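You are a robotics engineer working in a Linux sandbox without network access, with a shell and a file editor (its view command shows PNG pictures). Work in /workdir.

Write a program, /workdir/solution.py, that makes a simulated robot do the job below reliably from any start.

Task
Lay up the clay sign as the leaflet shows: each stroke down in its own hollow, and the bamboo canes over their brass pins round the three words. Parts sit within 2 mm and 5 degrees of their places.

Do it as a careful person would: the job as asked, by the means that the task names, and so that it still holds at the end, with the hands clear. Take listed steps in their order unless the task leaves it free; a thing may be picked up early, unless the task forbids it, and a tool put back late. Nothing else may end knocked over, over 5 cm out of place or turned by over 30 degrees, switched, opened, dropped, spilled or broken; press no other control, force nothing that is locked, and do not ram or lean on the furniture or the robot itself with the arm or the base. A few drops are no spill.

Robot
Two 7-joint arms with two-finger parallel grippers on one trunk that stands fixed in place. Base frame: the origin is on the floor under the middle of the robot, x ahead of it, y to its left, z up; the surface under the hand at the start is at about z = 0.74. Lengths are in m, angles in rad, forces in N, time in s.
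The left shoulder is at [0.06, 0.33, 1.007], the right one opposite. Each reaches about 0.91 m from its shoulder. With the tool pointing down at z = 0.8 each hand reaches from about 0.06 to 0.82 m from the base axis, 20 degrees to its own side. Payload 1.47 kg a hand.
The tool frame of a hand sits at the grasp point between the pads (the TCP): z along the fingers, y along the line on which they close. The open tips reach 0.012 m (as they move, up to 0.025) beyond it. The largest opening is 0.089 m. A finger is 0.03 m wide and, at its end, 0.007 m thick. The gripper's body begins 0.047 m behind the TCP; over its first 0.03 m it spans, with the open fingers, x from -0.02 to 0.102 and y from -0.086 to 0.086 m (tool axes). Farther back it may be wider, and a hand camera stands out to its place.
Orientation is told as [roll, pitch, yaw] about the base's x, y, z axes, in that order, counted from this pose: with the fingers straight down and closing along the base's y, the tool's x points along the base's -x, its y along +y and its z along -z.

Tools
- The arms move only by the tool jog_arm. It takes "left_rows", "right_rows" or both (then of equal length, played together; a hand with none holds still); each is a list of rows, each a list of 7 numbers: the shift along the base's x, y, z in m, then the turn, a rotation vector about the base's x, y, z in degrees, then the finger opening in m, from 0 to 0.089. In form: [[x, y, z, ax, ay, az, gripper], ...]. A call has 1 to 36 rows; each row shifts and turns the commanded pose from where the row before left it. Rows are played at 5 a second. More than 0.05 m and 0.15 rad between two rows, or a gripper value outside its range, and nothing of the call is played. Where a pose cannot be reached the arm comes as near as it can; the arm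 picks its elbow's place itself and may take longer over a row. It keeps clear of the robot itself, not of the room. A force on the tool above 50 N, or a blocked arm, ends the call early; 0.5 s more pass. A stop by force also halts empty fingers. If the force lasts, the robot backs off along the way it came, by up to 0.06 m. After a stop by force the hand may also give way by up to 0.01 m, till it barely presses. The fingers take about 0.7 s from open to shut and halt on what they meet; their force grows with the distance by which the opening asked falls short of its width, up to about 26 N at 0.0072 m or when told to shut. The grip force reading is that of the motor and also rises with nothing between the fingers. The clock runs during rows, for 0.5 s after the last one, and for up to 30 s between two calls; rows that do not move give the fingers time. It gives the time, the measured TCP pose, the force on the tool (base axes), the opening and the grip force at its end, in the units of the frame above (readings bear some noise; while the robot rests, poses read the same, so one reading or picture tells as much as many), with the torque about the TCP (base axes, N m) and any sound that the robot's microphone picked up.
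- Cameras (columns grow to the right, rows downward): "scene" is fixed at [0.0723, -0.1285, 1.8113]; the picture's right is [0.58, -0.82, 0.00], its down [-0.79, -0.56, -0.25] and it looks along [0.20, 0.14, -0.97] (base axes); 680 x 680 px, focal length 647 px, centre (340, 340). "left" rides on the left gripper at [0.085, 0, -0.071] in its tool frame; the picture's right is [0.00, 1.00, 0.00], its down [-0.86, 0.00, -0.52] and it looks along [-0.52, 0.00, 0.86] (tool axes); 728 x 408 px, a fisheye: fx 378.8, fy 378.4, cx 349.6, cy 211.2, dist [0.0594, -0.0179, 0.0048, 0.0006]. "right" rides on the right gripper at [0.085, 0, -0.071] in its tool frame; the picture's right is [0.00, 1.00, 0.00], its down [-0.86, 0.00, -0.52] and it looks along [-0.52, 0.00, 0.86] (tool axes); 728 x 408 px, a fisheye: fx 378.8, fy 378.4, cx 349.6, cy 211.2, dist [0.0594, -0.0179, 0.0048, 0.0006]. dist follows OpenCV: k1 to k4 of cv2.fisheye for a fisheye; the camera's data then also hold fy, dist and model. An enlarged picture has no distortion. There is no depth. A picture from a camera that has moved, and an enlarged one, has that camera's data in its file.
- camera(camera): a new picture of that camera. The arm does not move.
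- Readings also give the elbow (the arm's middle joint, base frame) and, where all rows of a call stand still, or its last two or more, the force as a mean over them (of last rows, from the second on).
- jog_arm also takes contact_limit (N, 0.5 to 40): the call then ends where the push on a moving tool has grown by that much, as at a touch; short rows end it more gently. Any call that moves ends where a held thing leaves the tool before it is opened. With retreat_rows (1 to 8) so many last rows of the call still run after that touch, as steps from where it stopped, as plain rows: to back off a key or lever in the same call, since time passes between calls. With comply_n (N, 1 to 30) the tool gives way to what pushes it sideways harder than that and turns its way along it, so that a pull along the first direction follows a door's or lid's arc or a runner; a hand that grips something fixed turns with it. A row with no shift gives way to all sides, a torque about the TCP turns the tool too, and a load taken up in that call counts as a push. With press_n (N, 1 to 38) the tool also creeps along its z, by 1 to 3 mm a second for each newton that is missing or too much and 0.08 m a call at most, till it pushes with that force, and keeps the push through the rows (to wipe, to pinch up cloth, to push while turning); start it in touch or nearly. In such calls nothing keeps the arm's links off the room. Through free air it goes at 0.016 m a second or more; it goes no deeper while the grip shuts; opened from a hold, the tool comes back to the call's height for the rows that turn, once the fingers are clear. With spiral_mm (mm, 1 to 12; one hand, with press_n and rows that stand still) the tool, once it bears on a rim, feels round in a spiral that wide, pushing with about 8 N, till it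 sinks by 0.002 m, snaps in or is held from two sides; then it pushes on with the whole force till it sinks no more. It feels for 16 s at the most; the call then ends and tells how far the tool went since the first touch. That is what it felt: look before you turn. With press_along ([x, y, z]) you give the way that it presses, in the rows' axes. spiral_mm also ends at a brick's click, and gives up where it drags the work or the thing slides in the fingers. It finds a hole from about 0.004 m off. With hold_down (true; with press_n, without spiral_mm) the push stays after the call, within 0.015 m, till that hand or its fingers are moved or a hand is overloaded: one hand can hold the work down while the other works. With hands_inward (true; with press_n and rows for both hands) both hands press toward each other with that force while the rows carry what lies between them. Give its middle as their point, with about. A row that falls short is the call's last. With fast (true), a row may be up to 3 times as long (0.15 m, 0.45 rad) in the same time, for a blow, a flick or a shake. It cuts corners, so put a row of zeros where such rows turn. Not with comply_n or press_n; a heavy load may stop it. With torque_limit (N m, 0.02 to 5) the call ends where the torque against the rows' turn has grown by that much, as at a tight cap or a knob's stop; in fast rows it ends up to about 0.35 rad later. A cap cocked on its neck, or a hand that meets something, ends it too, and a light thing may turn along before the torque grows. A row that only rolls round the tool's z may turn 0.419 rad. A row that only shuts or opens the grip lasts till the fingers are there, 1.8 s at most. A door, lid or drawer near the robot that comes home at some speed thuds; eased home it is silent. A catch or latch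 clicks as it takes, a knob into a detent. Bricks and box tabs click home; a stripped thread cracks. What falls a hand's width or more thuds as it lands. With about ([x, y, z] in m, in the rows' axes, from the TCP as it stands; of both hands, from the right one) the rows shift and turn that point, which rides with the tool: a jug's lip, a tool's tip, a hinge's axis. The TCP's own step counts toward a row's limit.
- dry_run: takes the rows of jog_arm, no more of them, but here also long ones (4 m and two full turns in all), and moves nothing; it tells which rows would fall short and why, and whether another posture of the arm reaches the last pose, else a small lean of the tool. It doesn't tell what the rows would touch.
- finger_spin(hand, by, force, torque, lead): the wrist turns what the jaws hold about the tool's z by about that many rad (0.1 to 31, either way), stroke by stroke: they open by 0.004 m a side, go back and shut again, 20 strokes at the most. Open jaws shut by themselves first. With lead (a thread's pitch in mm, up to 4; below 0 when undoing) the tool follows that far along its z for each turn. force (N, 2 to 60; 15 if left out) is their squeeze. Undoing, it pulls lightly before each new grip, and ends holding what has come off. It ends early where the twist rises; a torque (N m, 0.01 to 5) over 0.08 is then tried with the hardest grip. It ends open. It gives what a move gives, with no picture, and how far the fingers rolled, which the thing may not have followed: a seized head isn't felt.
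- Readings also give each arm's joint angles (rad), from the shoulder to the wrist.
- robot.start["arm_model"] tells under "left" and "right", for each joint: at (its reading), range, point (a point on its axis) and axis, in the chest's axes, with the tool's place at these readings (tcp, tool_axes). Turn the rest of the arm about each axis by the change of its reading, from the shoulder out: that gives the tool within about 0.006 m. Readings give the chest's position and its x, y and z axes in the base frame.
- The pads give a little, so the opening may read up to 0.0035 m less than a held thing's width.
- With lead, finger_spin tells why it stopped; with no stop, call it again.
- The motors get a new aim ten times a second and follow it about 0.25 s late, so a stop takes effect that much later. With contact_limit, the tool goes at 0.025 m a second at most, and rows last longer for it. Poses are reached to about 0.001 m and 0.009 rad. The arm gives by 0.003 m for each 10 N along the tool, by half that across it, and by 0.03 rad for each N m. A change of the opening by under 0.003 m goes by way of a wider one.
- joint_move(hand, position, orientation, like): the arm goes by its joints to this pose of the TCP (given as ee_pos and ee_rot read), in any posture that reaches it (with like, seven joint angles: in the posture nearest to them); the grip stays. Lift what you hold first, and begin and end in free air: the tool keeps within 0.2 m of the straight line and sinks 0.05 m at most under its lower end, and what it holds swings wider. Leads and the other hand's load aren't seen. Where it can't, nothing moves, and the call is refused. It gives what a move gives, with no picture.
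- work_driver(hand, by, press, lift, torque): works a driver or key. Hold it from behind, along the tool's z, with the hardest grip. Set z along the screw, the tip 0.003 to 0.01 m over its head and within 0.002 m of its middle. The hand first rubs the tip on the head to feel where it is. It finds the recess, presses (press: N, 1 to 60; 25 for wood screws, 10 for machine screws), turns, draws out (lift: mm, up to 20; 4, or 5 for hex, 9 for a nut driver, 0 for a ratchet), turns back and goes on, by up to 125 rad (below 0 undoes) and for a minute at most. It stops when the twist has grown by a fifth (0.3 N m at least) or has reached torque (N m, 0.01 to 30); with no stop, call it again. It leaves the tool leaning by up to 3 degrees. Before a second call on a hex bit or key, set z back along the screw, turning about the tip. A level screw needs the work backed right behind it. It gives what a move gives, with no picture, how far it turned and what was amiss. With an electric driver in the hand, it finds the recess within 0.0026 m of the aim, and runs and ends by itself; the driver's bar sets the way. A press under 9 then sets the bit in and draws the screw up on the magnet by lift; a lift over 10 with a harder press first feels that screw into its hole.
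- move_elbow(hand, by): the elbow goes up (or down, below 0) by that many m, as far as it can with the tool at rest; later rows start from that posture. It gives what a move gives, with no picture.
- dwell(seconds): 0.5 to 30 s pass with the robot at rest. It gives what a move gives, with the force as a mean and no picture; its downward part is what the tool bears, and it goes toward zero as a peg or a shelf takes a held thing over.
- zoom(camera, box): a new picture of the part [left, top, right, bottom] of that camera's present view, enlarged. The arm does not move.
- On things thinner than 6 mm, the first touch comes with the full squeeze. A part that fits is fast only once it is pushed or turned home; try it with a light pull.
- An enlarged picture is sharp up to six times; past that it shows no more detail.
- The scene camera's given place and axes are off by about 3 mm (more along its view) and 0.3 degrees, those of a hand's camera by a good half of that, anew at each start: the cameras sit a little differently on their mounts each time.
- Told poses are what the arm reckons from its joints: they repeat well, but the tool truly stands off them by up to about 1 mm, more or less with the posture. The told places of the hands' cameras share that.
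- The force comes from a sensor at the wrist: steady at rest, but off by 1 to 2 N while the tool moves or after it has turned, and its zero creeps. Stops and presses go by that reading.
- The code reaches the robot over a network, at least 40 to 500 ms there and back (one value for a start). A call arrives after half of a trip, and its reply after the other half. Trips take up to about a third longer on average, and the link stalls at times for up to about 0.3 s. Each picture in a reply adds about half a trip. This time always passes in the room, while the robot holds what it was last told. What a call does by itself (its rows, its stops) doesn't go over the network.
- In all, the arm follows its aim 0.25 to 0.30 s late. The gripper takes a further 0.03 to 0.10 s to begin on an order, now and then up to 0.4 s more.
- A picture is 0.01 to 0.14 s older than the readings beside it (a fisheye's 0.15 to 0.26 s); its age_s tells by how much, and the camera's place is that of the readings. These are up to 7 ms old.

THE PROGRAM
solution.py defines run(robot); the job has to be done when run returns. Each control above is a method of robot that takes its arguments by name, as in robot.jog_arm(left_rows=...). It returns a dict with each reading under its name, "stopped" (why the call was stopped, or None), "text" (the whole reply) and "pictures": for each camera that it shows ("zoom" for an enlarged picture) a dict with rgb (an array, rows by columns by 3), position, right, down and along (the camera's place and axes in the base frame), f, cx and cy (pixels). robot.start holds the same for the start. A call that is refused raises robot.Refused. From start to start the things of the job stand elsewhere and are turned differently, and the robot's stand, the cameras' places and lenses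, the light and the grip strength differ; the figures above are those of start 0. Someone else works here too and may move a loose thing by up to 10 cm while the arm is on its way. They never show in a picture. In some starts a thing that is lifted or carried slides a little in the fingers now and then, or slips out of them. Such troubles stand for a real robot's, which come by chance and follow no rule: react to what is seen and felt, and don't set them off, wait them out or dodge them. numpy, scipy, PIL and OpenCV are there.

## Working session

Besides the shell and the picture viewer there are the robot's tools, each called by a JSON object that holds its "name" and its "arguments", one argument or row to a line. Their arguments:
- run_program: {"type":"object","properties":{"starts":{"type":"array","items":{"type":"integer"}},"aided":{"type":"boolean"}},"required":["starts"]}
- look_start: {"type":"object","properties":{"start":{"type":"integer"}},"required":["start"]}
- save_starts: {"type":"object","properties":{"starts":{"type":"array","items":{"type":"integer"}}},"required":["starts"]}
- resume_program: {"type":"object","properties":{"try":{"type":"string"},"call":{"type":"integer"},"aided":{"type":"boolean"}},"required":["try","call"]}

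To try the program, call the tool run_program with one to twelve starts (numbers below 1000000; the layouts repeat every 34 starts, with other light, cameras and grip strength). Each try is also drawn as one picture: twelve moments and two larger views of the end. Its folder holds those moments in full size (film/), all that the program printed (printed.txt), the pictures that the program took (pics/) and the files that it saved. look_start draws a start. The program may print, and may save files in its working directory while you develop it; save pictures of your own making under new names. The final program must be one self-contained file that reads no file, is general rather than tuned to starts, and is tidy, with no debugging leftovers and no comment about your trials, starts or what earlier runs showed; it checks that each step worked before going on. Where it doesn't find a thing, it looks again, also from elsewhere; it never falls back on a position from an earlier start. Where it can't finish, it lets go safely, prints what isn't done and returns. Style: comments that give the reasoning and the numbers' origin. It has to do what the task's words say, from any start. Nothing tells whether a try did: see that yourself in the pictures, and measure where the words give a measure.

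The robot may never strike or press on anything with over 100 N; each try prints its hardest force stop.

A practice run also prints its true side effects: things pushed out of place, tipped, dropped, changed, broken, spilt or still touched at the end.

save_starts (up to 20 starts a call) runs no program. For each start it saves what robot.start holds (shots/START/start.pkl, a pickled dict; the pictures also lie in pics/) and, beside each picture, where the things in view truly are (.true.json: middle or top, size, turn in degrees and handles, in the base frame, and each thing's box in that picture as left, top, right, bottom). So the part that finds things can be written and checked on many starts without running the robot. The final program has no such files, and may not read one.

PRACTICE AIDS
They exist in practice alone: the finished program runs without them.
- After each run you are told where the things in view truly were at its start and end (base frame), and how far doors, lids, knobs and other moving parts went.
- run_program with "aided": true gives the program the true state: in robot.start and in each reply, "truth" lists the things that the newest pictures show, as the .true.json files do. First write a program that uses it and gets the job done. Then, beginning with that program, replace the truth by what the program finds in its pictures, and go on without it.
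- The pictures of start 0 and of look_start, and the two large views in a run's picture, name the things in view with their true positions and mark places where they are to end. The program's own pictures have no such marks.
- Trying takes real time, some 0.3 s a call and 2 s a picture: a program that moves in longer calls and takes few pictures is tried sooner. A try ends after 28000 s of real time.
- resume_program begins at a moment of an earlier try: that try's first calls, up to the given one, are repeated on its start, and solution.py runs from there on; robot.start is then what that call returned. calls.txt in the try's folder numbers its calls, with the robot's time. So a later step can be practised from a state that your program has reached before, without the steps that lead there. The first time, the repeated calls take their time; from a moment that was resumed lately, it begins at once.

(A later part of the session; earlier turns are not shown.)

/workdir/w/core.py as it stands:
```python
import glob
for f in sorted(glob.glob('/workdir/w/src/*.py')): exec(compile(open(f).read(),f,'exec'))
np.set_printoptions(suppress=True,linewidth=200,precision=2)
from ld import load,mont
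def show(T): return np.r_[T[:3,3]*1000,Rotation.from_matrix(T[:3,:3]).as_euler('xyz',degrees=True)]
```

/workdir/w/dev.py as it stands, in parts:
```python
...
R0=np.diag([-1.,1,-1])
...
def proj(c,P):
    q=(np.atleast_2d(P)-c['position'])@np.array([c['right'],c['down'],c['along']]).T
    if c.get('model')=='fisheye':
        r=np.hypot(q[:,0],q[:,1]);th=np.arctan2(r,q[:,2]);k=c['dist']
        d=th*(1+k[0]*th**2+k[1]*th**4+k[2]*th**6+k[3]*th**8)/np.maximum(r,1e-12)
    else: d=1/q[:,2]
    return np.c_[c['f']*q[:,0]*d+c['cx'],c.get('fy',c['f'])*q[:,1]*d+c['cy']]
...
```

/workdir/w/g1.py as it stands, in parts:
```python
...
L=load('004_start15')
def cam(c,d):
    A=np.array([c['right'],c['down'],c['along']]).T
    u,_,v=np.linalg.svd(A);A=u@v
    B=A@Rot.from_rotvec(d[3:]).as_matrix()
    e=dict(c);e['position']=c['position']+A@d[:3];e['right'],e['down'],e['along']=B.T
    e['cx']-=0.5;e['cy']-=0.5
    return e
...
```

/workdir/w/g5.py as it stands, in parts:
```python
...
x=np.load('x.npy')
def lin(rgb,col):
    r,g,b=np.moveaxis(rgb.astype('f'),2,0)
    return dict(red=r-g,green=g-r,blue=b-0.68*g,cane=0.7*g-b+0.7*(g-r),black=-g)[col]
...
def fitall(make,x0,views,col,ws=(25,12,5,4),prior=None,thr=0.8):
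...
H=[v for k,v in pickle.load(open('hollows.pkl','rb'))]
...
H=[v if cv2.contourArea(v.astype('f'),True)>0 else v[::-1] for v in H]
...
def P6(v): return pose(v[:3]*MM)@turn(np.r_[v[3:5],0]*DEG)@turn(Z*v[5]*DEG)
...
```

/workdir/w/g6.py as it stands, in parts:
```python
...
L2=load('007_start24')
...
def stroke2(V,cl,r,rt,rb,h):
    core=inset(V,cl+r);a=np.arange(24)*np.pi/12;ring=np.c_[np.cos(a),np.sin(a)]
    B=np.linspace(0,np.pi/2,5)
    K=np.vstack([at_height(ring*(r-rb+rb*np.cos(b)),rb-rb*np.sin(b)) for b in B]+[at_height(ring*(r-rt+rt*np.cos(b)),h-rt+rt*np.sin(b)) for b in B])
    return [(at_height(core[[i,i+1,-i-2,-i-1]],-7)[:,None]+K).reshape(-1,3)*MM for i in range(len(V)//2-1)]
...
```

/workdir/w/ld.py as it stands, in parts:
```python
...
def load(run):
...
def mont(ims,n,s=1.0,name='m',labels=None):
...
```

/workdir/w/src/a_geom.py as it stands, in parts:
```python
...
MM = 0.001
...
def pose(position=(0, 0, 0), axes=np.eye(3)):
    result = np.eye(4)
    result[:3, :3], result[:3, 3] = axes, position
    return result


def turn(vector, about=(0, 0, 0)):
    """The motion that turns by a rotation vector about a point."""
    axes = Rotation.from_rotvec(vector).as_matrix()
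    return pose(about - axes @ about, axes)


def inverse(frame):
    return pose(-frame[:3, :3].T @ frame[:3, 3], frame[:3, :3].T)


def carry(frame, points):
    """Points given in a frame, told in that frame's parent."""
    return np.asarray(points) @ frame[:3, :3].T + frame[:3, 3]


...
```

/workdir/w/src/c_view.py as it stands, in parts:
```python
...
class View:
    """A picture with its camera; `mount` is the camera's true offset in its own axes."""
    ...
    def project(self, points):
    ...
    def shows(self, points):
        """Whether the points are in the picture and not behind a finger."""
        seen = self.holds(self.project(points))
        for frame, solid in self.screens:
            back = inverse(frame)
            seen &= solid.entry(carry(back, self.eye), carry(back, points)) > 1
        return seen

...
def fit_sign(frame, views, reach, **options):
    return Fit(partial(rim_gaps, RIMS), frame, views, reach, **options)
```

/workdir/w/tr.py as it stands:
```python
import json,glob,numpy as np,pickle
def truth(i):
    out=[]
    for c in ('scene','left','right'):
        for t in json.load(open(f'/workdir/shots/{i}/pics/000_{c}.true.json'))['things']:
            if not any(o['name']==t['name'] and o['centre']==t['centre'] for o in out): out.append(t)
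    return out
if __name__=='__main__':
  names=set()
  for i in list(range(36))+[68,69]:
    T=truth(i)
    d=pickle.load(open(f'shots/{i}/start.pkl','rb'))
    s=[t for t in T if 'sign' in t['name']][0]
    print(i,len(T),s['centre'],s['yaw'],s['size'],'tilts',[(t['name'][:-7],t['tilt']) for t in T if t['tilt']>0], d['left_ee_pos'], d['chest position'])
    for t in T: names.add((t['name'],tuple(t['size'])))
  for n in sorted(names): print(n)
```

```bash
cd /workdir/w && cat > g8.py <<'E'
from g6 import *
import core as C
cal={id(L):np.load('004_start15.npy'),id(L2):np.load('007_start24.npy')}
def Vw(Lx,ids): return [cam(Lx[i]['pic'],cal[id(Lx)][:6]*MM*(Lx[i]['hand']=='left')) for i in ids]
def D(v,i): return pose(v[3*i:3*i+3]*MM)
WD=(1.05,1,.68)
if __name__=='__main__':
  # fisheye centre convention
  for Lx,c,pairs in((L,(.475,.11),[(0,2),(4,6),(8,10),(20,21),(22,23)]),(L2,(.525,.21),[(0,1),(2,3),(4,5),(6,7)])):
    S=pose((*c,0.754))@turn(-Z*np.pi/2)
    for a,b in pairs:
        va,vb=[C.View(Lx[i]['pic'],wood=WD) for i in(a,b)];fa,fb=[C.fit_sign(S,[v],5*MM) for v in(va,vb)]
        P=C.RIMS[0][vb.shows(carry(fb.pose,C.RIMS[0]))];print((va.project(carry(fa.pose,P))-va.project(carry(fb.pose,P))).mean(0),end=' ')
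  print()
  V=H[2]-(H[2].min(0)+H[2].max(0))/2
  r,e,im=fitall(lambda v,i:(stroke2(V,*v[6:11]),D(v[11:],i)@P6(v)),[383,553,753,0,0,90,0.6,1.8,1.5,1.5,14]+[0]*12,Vw(L2,[25,27,29,31]),'green',prior=np.r_[[0]*11,[3]*12],thr=0.4);print('green',r,e)
  V=H[9]-(H[9].min(0)+H[9].max(0))/2;d=V[1]-V[0];F=turn(X*np.pi/2)@turn(-Z*np.arctan2(d[1],d[0]))
  r,e,im2=fitall(lambda v,i:(stroke2(V,*v[6:11]),D(v[11:],i)@P6(v)@F),[399,625,745,0,0,0,0.6,1.8,1.5,1.5,14]+[0]*15,Vw(L2,[15,17,19,21,23]),'red',ws=(50,25,12,5,4),prior=np.r_[[0]*6,[.1]*5,[3]*15]);print('red',r,e)
  Tr=L[0]['read']['truth']
  for n,V in zip(names,H):
    t=[t for t in Tr if t['name']==n+' stroke'][0];V=V-(V.min(0)+V.max(0))/2
    ids=[i for i,l in enumerate(L) if l['tag']==t['name'] and 'dist' not in l['pic']]
    r,e,im=fitall(lambda v,i:(stroke2(V,v[6],v[7],v[8],v[8],14),pose(i*v[9:]*MM)@P6(v)),[*np.array(t['centre'])*1000,0,0,t['yaw'],0.6,2,1.5,0,0,0],Vw(L,ids),n.split()[-1],ws=(45,25,12,5,4),thr=0.4,prior=np.r_[0,0,0,20,20,[0]*7])
    print(n,L[ids[0]]['hand'],r,round(e,2))
E
python3 g8.py
```

```text
[-0.28 -0.4 ] [-0.18 -0.34] [-0.47 -0.33] [-0.32 -0.36] [-0.35 -0.2 ] [-0.25 -0.18] [-0.25 -0.3 ] [-0.09 -0.28] [-0.54 -0.27] 
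green [382.72 552.91 753.84  -1.16   0.05  90.16   0.81   2.02   1.41   1.86  13.98   0.02  -0.07   0.33  -0.29   0.53  -0.3    0.2   -0.37  -0.11  -0.02   0.1    0.11] 0.14821721592603154
red [398.7  625.55 744.96   0.32  -0.     0.03   0.48   2.43   1.58   1.55  13.82  -0.11   0.25  -0.43   0.     0.16  -0.06   0.    -0.15   0.17   0.28  -0.25   0.34  -0.03  -0.    -0.71] 0.2412471997893988
short straight green left [473.03 404.11 755.39  -0.01  -0.    88.     0.86   1.99   2.56  -1.86  -0.04   1.36] 0.14
angled green left [346.96 364.   757.85  -0.5    0.84 105.27   1.28   1.78   2.98  -1.66   0.32  -1.75] 0.16
long straight green left [405.06 419.83 753.22  -0.19   0.   170.36   0.83   2.03   1.42  -0.18   0.12   0.3 ] 0.09
curved blue left [614.54 391.68 752.34   2.23   2.8   51.69   1.33   0.63   0.79  -3.46   0.15   0.22] 0.38
angled blue left [ 278.89  487.08  753.93    0.01    0.52 -141.16    0.83    2.1     1.37   -0.43    0.22    0.19] 0.21
short blue right [ 241.45 -104.98  755.36   -0.      0.01  -78.62    0.69    2.17    1.68   -1.1     0.13    1.57] 0.19
hooked blue right [ 390.28 -228.41  760.74    2.69    8.27  -19.29    1.83    0.1     0.13    0.71    1.07   -4.72] 0.15
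curved red right [ 422.63 -130.89  756.59    0.55    0.5    57.1     0.73    2.07    1.68   -1.3     0.01    0.14] 0.16
drop red right [ 272.31 -180.29  756.38   -0.87    0.01 -142.69    0.71    2.17    1.85   -2.07    0.21    2.05] 0.18
short red left [ 249.13  354.93  753.7    -0.11    0.   -143.19    0.67    2.16    1.58   -0.5     0.13    0.59] 0.13
long curved red right [ 458.14 -230.93  757.39    0.57    1.68  178.09    1.05    1.02    1.04   -0.54    0.08   -0.68] 0.22
```

```bash
cd /workdir/w && cat > g9.py <<'E'
from g8 import *
import g5
def tool(l):
    h=l['hand'];return pose(l['read'][h+'_ee_pos'],Rot.from_euler('xyz',l['read'][h+'_ee_rot']).as_matrix()@R0)
A=[inverse(tool(l))@C.View(l['pic']).pose for l in L+L2[:48]]
p=np.median([a[:3,3] for a in A],0);R=Rot.from_matrix([a[:3,:3] for a in A]).mean();print(p*1000,R.as_matrix().round(4).tolist())
CT=pose(p,R.as_matrix());x=cal[id(L)];CT=CT@pose(x[:3]*MM)@turn(x[3:6]*MM)
def incam(i):
    c=dict(L[i]['pic']);c['position']=CT[:3,3];c['right'],c['down'],c['along']=CT[:3,:3].T;o=.8 if 'dist' in c else .5;c['cx']-=o;c['cy']-=o;return c
# plane x=+15: picture of the fingers' near faces
ims=[]
for i in(26,28,31,33,35,37):
    c=incam(i);Yy,Zz=np.meshgrid(np.arange(-60,60,.125),np.arange(10,30,.125))
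    o=cv2.remap(c['rgb'],proj(c,np.c_[0*Yy.ravel()+15,Yy.ravel(),Zz.ravel()]*MM).reshape(*Yy.shape,2).astype('f'),None,1)
    g=o.mean(2);ys=Yy[0];w=L[i]['read']['left_gripper_width']*500
    tip=[]
    for s in(-1,1):
        k=np.argmin(abs(ys-s*(w+4)));d=np.diff(cv2.GaussianBlur(g,(0,0),1)[:,k]);j=d.argmax();tip.append(Zz[j,0])
        row=np.diff(g[max(j-6,0)]);tip+=[ys[k-45+row[k-45:k].argmin()],ys[k+row[k:k+45].argmax()]]
    print(w*2,np.array(tip))
    o=np.clip(o*2.0,0,255).astype('u1');o[::40,::3]=(255,0,0);o[::3,::40]=(255,0,0);ims.append(o)
for i,ax in((51,0),(53,1)):
    l=L2[i];T=tool(dict(l,hand='left'));U,Zz=np.meshgrid(np.arange(-120,120,.5),np.arange(-200,40,.5));P=np.zeros((U.size,3));P[:,ax]=U.ravel();P[:,2]=Zz.ravel()
    o=cv2.remap(l['pic']['rgb'],proj(l['pic'],carry(T,P*MM)).reshape(*U.shape,2).astype('f'),None,1);o=np.clip(o*1.3,0,255).astype('u1');o[::40,::3]=(255,0,0);o[::3,::40]=(255,0,0);o[400]=o[:,240]=(255,255,0);ims.append(o)
mont([np.vstack(ims[:1]+ims[3:5]),np.hstack(ims[6:])],2)
# long cane
for i in(71,73,75,77,79):
    c=Vw(L,[i])[0];Yy,Xx=np.meshgrid(np.arange(-100,320,.1),np.arange(309,317,.1))
    o=cv2.remap(c['rgb'],proj(c,np.c_[Xx.ravel(),Yy.ravel(),0*Xx.ravel()+760.4]*MM).reshape(*Yy.shape,2).astype('f'),None,1)
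    t=lin(o,'cane')[30:50].mean(0);m=t>np.percentile(t[t>5],60)*.55;print(Yy[0][np.nonzero(np.diff(m))[0]])
E
python3 g9.py
```

```text
[ 85.1   -0.03 -71.02] [[-0.0004, -0.8561, -0.5169], [1.0, -0.0001, -0.0006], [0.0005, -0.5169, 0.8561]]
88.9 [ 10.25 -52.   -45.75  10.25  46.    49.38]
60.1 [ 18.75 -36.62 -31.12  19.    31.38  35.62]
40.0 [ 22.   -27.38 -21.62  22.    21.5   27.12]
24.8 [ 23.   -19.75 -14.25  23.    14.12  19.62]
11.9 [ 23.   -13.25  -7.88  23.     7.75  13.  ]
0.0 [23.25 -4.5  -1.62 22.25  1.    6.  ]
[-82.3 -52.4 -52.3 -52.1 -49.9 -14.1 -13.8 -13.6 -10.3  -9.9  -9.6  13.8  13.9  14.2]
[-33.  -13.8 -10.5  13.7  15.9  79.4  82.4  95.6]
[ 47.   79.6  81.7 145.4 145.7 145.8 148.4 175.8]
[126.9 145.7 147.8 200.8 200.9 201.  201.1 201.4 201.9 211.3 214.4 238.3 241.3 255.5]
[206.9 211.8 213.9 238.6 241.7 277.5 280.7 310.2]
```

View /workdir/w/m.png

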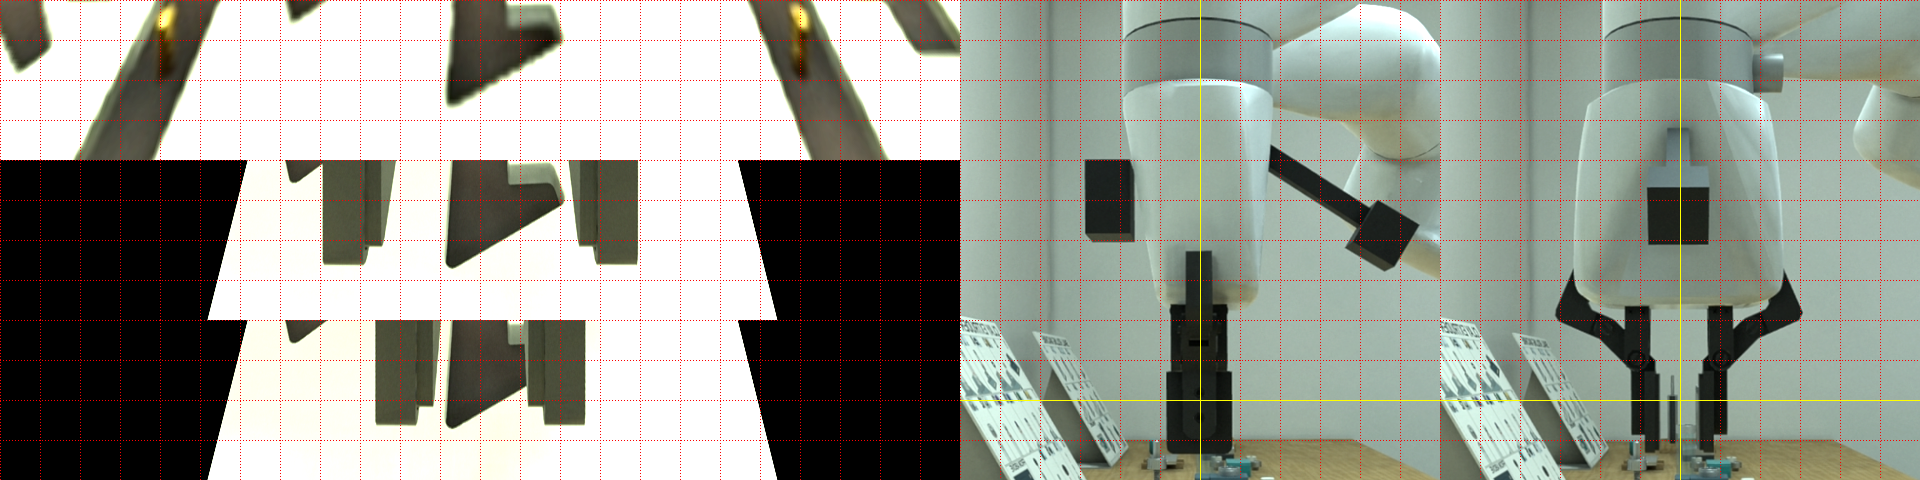

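```bash
cd /workdir/w && cat > g10.py <<'E'
from core import *
import pickle
from tr import truth
for i,px in((3,[(168,408),(50,165),(275,124),(358,305)]),(2,[(172,352),(66,133),None,(372,235)]),(1,[(172,340),(92,198),(331,65),(378,214)]),(5,[(172,402),(29,240),(188,110),(278,240)])):
    c=pickle.load(open(f'../shots/{i}/start.pkl','rb'))['pictures']['scene'];s=np.array(truth(i)[0]['centre']);s[2]=0.74
    ray=lambda u:c['along']+c['right']*(u[0]-340)/c['f']+c['down']*(u[1]-340)/c['f']
    hit=lambda u,k,v:c['position']+ray(u)*(v-c['position'][k])/ray(u)[k]
    a=hit(px[0],2,0.742);b=hit(px[3],2,0.742)
    print(i,(a-s)*1000,(b-s)*1000,(hit(px[1],1,a[1])-s)*1000,px[2] and (hit(px[2],1,b[1])-s)*1000)
# foot heights
import collections
for i in range(34):
    T=truth(i);s=np.array(T[0]['centre']);P=np.array([t['centre'] for t in T])-s
    if i==0: lo,hi=P.min(0),P.max(0)
    lo=np.minimum(lo,P.min(0));hi=np.maximum(hi,P.max(0))
    for t in T[1:]:
        p=t['centre'];r=min(np.hypot(p[0]-.06,p[1]-.33),np.hypot(p[0]-.06,p[1]+.33))
        if r<0.185 or r>0.69: print(i,t['name'],p,round(r,3),t['tilt'])
print(lo,hi)
E
python3 g10.py
```

```text
3 [128.31 224.39   2.  ] [ 124.35 -190.07    2.  ] [278.2  224.39 265.02] [ 273.65 -190.07  263.77]
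2 [113.37 206.44   2.  ] [ 108.22 -206.06    2.  ] [258.93 206.44 263.26] None
1 [ 88.64 192.71   2.  ] [  90.51 -234.49    2.  ] [ 60.52 192.71 549.8 ] [ 238.38 -234.49  263.13]
5 [114.72 206.29   2.  ] [ 129.57 -233.61    2.  ] [267.96 206.29 265.69] [ 285.98 -233.61  246.84]
1 angled green stroke [0.752, 0.442, 0.747] 0.701 0
5 curved blue stroke [0.764, 0.389, 0.747] 0.706 0
9 short straight green stroke [0.752, 0.407, 0.753] 0.696 0
9 curved blue stroke [0.736, 0.522, 0.748] 0.703 90
12 long straight green stroke [0.793, 0.36, 0.747] 0.734 0
14 short red stroke [0.787, 0.343, 0.751] 0.727 12
19 drop red stroke [0.236, -0.277, 0.754] 0.184 0
22 short straight green stroke [0.788, 0.444, 0.747] 0.737 0
23 curved blue stroke [0.81, 0.423, 0.747] 0.756 0
27 long straight green stroke [0.769, 0.502, 0.753] 0.73 0
30 curved blue stroke [0.761, 0.467, 0.747] 0.714 0
33 short red stroke [0.236, 0.315, 0.753] 0.177 0
[-0.26 -0.46 -0.01] [0.26 0.42 0.  ]
```

```bash
cd /workdir; ls; ls w w/src; cat w/src/a_geom.py w/src/b_model.py
```

```text
pics
runs
shots
solution.py
start0
w
w:
004_start15.npy
007_start24.npy
cat.py
core.py
dev.py
e1.py
e2.py
e3.py
g1.py
g10.py
g2.py
g3.py
g4.py
g5.py
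g6.py
g7.py
g8.py
g9.py
hollows.pkl
lay.py
ld.py
m.png
m2.png
mont.py
src
tiles.npy
tr.py
x.npy
y.npy

w/src:
a_geom.py
b_model.py
c_view.py
from functools import partial

import cv2
import numpy as np
from scipy.ndimage import gaussian_filter1d
from scipy.spatial import ConvexHull
from scipy.spatial.transform import Rotation

MM = 0.001
DEG = np.pi / 180
X, Y, Z = np.eye(3)


# ---------------------------------------------------------------------------
# Poses (4 x 4 matrices) and convex solids
# ---------------------------------------------------------------------------

def pose(position=(0, 0, 0), axes=np.eye(3)):
    result = np.eye(4)
    result[:3, :3], result[:3, 3] = axes, position
    return result


def turn(vector, about=(0, 0, 0)):
    """The motion that turns by a rotation vector about a point."""
    axes = Rotation.from_rotvec(vector).as_matrix()
    return pose(about - axes @ about, axes)


def inverse(frame):
    return pose(-frame[:3, :3].T @ frame[:3, 3], frame[:3, :3].T)


def carry(frame, points):
    """Points given in a frame, told in that frame's parent."""
    return np.asarray(points) @ frame[:3, :3].T + frame[:3, 3]


def turn_between(first, second):
    """The rotation vector, in the parent's axes, from one frame to another."""
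    return Rotation.from_matrix(second[:3, :3] @ first[:3, :3].T).as_rotvec()


def length(vectors):
    return np.linalg.norm(vectors, axis=-1)


def unit(vectors):
    return vectors / np.maximum(length(vectors), 1e-12)[..., None]


def angle(first, second):
    return np.arccos(np.clip(unit(first) @ unit(second), -1, 1))


def wrap(radians):
    return (radians + np.pi) % (2 * np.pi) - np.pi


def at_height(points, z):
    return np.c_[points, np.full(len(points), z)]


def corners(low, high):
    return np.array([(x, y, z) for x in (low[0], high[0]) for y in (low[1], high[1])
                     for z in (low[2], high[2])], float)


def edge_normals(polygon):
    """Outward normals of an anticlockwise polygon; edge i starts at corner i."""
    return unit(np.roll(polygon, -1, 0) - polygon)[:, ::-1] * (1, -1)


def inset(polygon, by):
    after = edge_normals(polygon)
    before = np.roll(after, 1, 0)
    return polygon - by * (before + after) / (1 + (before * after).sum(1))[:, None]


def along_outline(polygon, spacing, margin=0.0):
    """Points on a polygon's edges, `margin` clear of its corners, and their normals."""
    points, normals = [], []
    for start, end, normal in zip(polygon, np.roll(polygon, -1, 0), edge_normals(polygon)):
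        span = length(end - start)
        steps = np.linspace(margin, span - margin, int(span / spacing) + 2)
        points += [start + step * unit(end - start) for step in steps]
        normals += [normal] * len(steps)
    return np.array(points), np.array(normals)


class Convex:
    """A convex solid that can tell its outline and what it hides from an eye."""

    def __init__(self, points):
        hull = ConvexHull(points)
        self.points = points[hull.vertices]
        self.planes = hull.equations
        face, corner = np.nonzero(hull.neighbors > np.arange(len(hull.neighbors))[:, None])
        self.sides = np.c_[face, hull.neighbors[face, corner]]
        self.edges = points[np.c_[hull.simplices[face, corner - 1],
                                  hull.simplices[face, corner - 2]]]

    def outline(self, eye, spacing):
        """Points on the outline, and the outward normals of the sight planes through them."""
        facing = self.planes[:, :3] @ eye + self.planes[:, 3] > 0
        edges = self.edges[facing[self.sides[:, 0]] != facing[self.sides[:, 1]]]
        start, step = edges[:, 0], edges[:, 1] - edges[:, 0]
        normals = np.cross(unit(start - eye), step)
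        spans = length(normals)
        normals *= np.sign(((start - self.points.mean(0)) * normals).sum(1))[:, None]
        ends = np.cumsum(spans)
        marks = np.arange(spacing / 2, ends[-1], spacing)
        index = np.searchsorted(ends, marks)
        share = 1 - (ends[index] - marks) / spans[index]
        return start[index] + share[:, None] * step[index], unit(normals[index])

    def entry(self, eye, points):
        """Where each sight line enters the solid: 0 at the eye, 1 at its point, inf never."""
        slope = (points - eye) @ self.planes[:, :3].T
        slope[slope == 0] = 1e-15
        crossing = -(self.planes[:, :3] @ eye + self.planes[:, 3]) / slope
        enter = np.where(slope < 0, crossing, 0).max(1)
        return np.where(enter < np.where(slope > 0, crossing, np.inf).min(1), enter, np.inf)


# ---------------------------------------------------------------------------
# The kit. Its sizes were measured in enlarged hand-camera pictures, scaled by
# the arm's own travel. The sign's frame has its origin in the middle, on the
# floor of the hollows, with x along the words and y up the characters.
# ---------------------------------------------------------------------------

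SIGN_HALF = np.array([203, 77]) * MM
SIGN_BASE = 8 * MM     # thickness of the dark plate under the tiles
TILE_HALF = 56 * MM
TILE_PITCH = 126 * MM
TILE_TOP = 5 * MM      # also the depth of the hollows
PIN_TOP = 11.5 * MM
PIN_RADIUS = 1.5 * MM  # in holes of radius 2.1 mm
PART_HEIGHT = 14 * MM
STROKE_PLAY = 0.7 * MM  # between a stroke and its hollow, on each side
STROKE_CORNER, STROKE_EDGE = 2.1 * MM, 1.5 * MM  # radii of upright and of level edges
CANE_RADIUS = 6 * MM   # a cane is 12 mm wide, flat below and half round above
COLOURS = ("green", "blue", "red", "bamboo")

# Corners of each hollow in mm from its tile's middle: anticlockwise, down one
# flank and back up the other. The order within a word leaves the fingers room.
HOLLOWS = {
    "angled green": [(-38.65, 13.65), (-39.16, -37.25), (24.68, -36.72), (24.67, -25.44),
                     (-26.86, -24.95), (-27.35, 13.67)],
    "long green": [(-6.13, 41.65), (-6.13, -21.71), (6.18, -21.75), (6.16, 41.65)],
    "short green": [(28.89, 13.55), (28.87, -37.69), (41.17, -37.69), (41.2, 13.48)],
    "angled blue": [(-41.41, 9.92), (-24.67, 9.6), (-28.96, -3.99), (-43.61, -22.28),
                    (-39.29, -26.66), (-19.02, -10.04), (-7.15, 22.57), (-41.8, 20.17)],
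    "hooked blue": [(-4.51, 43.64), (-5.05, -28.87), (-14.5, -28.47), (-16.64, -35.3),
                    (7.24, -45.54), (6.71, 43.64)],
    "curved blue": [(9.79, 0.49), (19.97, -17.94), (39.55, -32.75), (47.68, -19.88),
                    (28.31, -10.03), (15.68, 4.56)],
    "short blue": [(16.97, 9.01), (40.35, 25.11), (30.76, 35.79), (12.26, 14.22)],
    "long red": [(-7.49, 43.77), (-8.04, 8.3), (-18.44, -14.46), (-41.31, -36.03),
                 (-37.53, -40.77), (-9.52, -21.65), (4.07, 5.47), (5.64, 43.4)],
    "curved red": [(5.76, -7.46), (16.02, -27.12), (37.47, -42.79), (45.52, -29.83),
                   (23.94, -18.9), (11.65, -3.64)],
    "short red": [(20.33, 2.25), (46.84, 27.76), (35.96, 37.0), (14.99, 6.83)],
    "drop red": [(-37.86, 17.9), (-33.82, -0.64), (-19.68, 5.53), (-30.6, 21.11)],
}


def rectangle(half, middle=(0, 0)):
    return np.array([(-1, -1), (1, -1), (1, 1), (-1, 1)]) * half + middle


def hollow_outline(name):
    tile = COLOURS.index(name.split()[-1]) - 1
    return np.array(HOLLOWS[name]) * MM + (tile * TILE_PITCH, 0)


def sign_rims():
    """Points on the upper edges of the tiles, with normals that point off the white."""
    tiles = [rectangle(TILE_HALF, (tile * TILE_PITCH, 0)) for tile in (-1, 0, 1)]
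    found = [along_outline(outline, 4 * MM, margin=2 * MM)
             for outline in tiles + [hollow_outline(name)[::-1] for name in HOLLOWS]]
    points, normals = (np.vstack(part) for part in zip(*found))
    return at_height(points, TILE_TOP), at_height(normals, 0)


class Shape:
    """A solid made of convex pieces."""

    rings = None

    def __init__(self, name, colour, pieces):
        self.name, self.colour = name, colour
        self.pieces = [Convex(piece) for piece in pieces]
        self.points = np.vstack([piece.points for piece in self.pieces])
        self.radius = length(self.points).max()
        self.spacing = np.clip(length(np.ptp(self.points, axis=0)) / 60, 0.4 * MM, 1.2 * MM)

    def outline(self, eye):
        found = []
        for piece in self.pieces:
            points, normals = piece.outline(eye, self.spacing)
            for other in self.pieces:
                if other is not piece:
                    free = np.isinf(other.entry(eye, points + 0.1 * MM * normals))
                    points, normals = points[free], normals[free]
            found.append((points, normals))
        return [np.vstack(part) for part in zip(*found)]


class Stroke(Shape):
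    """A clay stroke. Its frame is at its centre of mass and, in place, parallel to the sign's.

    skin: points on its surface; rests: its directions that can point down when
    it lies; widths: directions in which fingers can close across its flanks;
    chord: from end to end; twins: turns that leave it looking the same;
    homes: its place on the sign; entry: height of its foot when it starts to go in.
    """

    def __init__(self, name):
        outline = inset(hollow_outline(name), STROKE_PLAY)
        moments = cv2.moments(np.float32(outline / MM))
        middle = np.array([moments["m10"], moments["m01"]]) / moments["m00"] * MM
        core = at_height(inset(outline - middle, STROKE_CORNER), 0)
        round_about = np.array([(np.cos(a), np.sin(a)) for a in np.arange(16) * np.pi / 8])
        bead = np.vstack([
            at_height(round_about * (STROKE_CORNER - STROKE_EDGE * (1 - np.cos(a))),
                      side * (PART_HEIGHT / 2 - STROKE_EDGE * (1 - np.sin(a))))
            for a in np.linspace(0, np.pi / 2, 5) for side in (-1, 1)])
        limbs = [core[[i, i + 1, -i - 2, -i - 1]] for i in range(len(core) // 2 - 1)]
        super().__init__(name + " stroke", name.split()[-1],
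                         [(limb[:, None] + bead).reshape(-1, 3) for limb in limbs])
        rim, _ = along_outline(outline - middle, 1.2 * MM, margin=1.2 * MM)
        self.skin = np.vstack([at_height(rim, z * MM) for z in np.linspace(-7, 7, 8)])
        spine = (core + core[::-1])[:len(core) // 2] / 2
        self.chord = unit(spine[-1] - spine[0])
        self.widths = [np.cross(Z, unit(limb)) for limb in np.diff(spine, axis=0)]
        hull = outline[ConvexHull(outline).vertices]
        broad = length(np.roll(hull, -1, 0) - hull) > 0.5 * self.radius
        self.rests = [-Z, Z, *at_height(edge_normals(hull)[broad], 0)]
        self.twins = [pose()]
        if len(limbs) == 1:  # mirror symmetric, and alike above and below
            self.twins.append(turn(np.pi * self.chord))
            if abs(length(core[0] - core[3]) - length(core[1] - core[2])) < 0.5 * MM:
                self.twins += [turn(np.pi * Z) @ twin for twin in self.twins]
        self.homes = [pose((*middle, PART_HEIGHT / 2))]
        self.entry = TILE_TOP


class Cane(Shape):
    """A bamboo cane along x, with the same attributes as a stroke, and rings."""

    def __init__(self, name, half, rings, homes):
        arc = np.array([(np.cos(a), np.sin(a)) for a in np.linspace(0, np.pi, 25)])
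        axis = np.array([0, PART_HEIGHT / 2 - CANE_RADIUS])
        foot = np.array([(-6, -6.2), (-5.2, -7), (5.2, -7), (6, -6.2)]) * MM  # chamfered
        section = np.vstack([CANE_RADIUS * arc + axis, foot])

        def at_stations(points, stations):
            return np.vstack([np.c_[np.full(len(points), x), points] for x in stations])

        super().__init__(name, "bamboo", [at_stations(section, (-half, half))])
        skin = np.vstack([section[:25:4], foot, np.array([(-6, -1.5), (-6, -4), (6, -1.5), (6, -4),
                                                          (-2, -7), (2, -7)]) * MM])
        self.skin = at_stations(skin, np.linspace(-half, half, int(half / (1.5 * MM))))
        # The rings stand 0.5 mm proud; seen aslant, their middles are half as high.
        self.rings = (at_stations((CANE_RADIUS + 0.25 * MM) * arc + axis, rings),
                      at_stations(arc, 0 * rings))
        self.chord, self.widths, self.rests = X, [Y], [-Z, Y]
        self.twins = [pose(), turn(np.pi * Z)]
        self.homes = [pose((x, y, PART_HEIGHT / 2)) @ turn(yaw * Z) for x, y, yaw in homes]
        self.entry = PIN_TOP


RIMS = sign_rims()
STROKES = [Stroke(name) for name in HOLLOWS]
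SHORT_CANE = Cane("short cane", 56 * MM, np.array([-18, 18]) * MM,
                  [(x * TILE_PITCH, 0, np.pi / 2) for x in (-1.5, -0.5, 0.5, 1.5)])
LONG_CANE = Cane("long cane", 195 * MM, np.arange(-2.5, 3) * 65 * MM,
                 [(0, y * TILE_PITCH, 0) for y in (0.5, -0.5)])
SHAPES = STROKES + [SHORT_CANE, LONG_CANE]  # in the leaflet's order
PINS = np.array([(x * TILE_PITCH, y * 36 * MM) for x in (-1.5, -0.5, 0.5, 1.5) for y in (-1, 1)]
                + [(x * TILE_PITCH, y * TILE_PITCH) for x in (-1, 1) for y in (-0.5, 0.5)])
```

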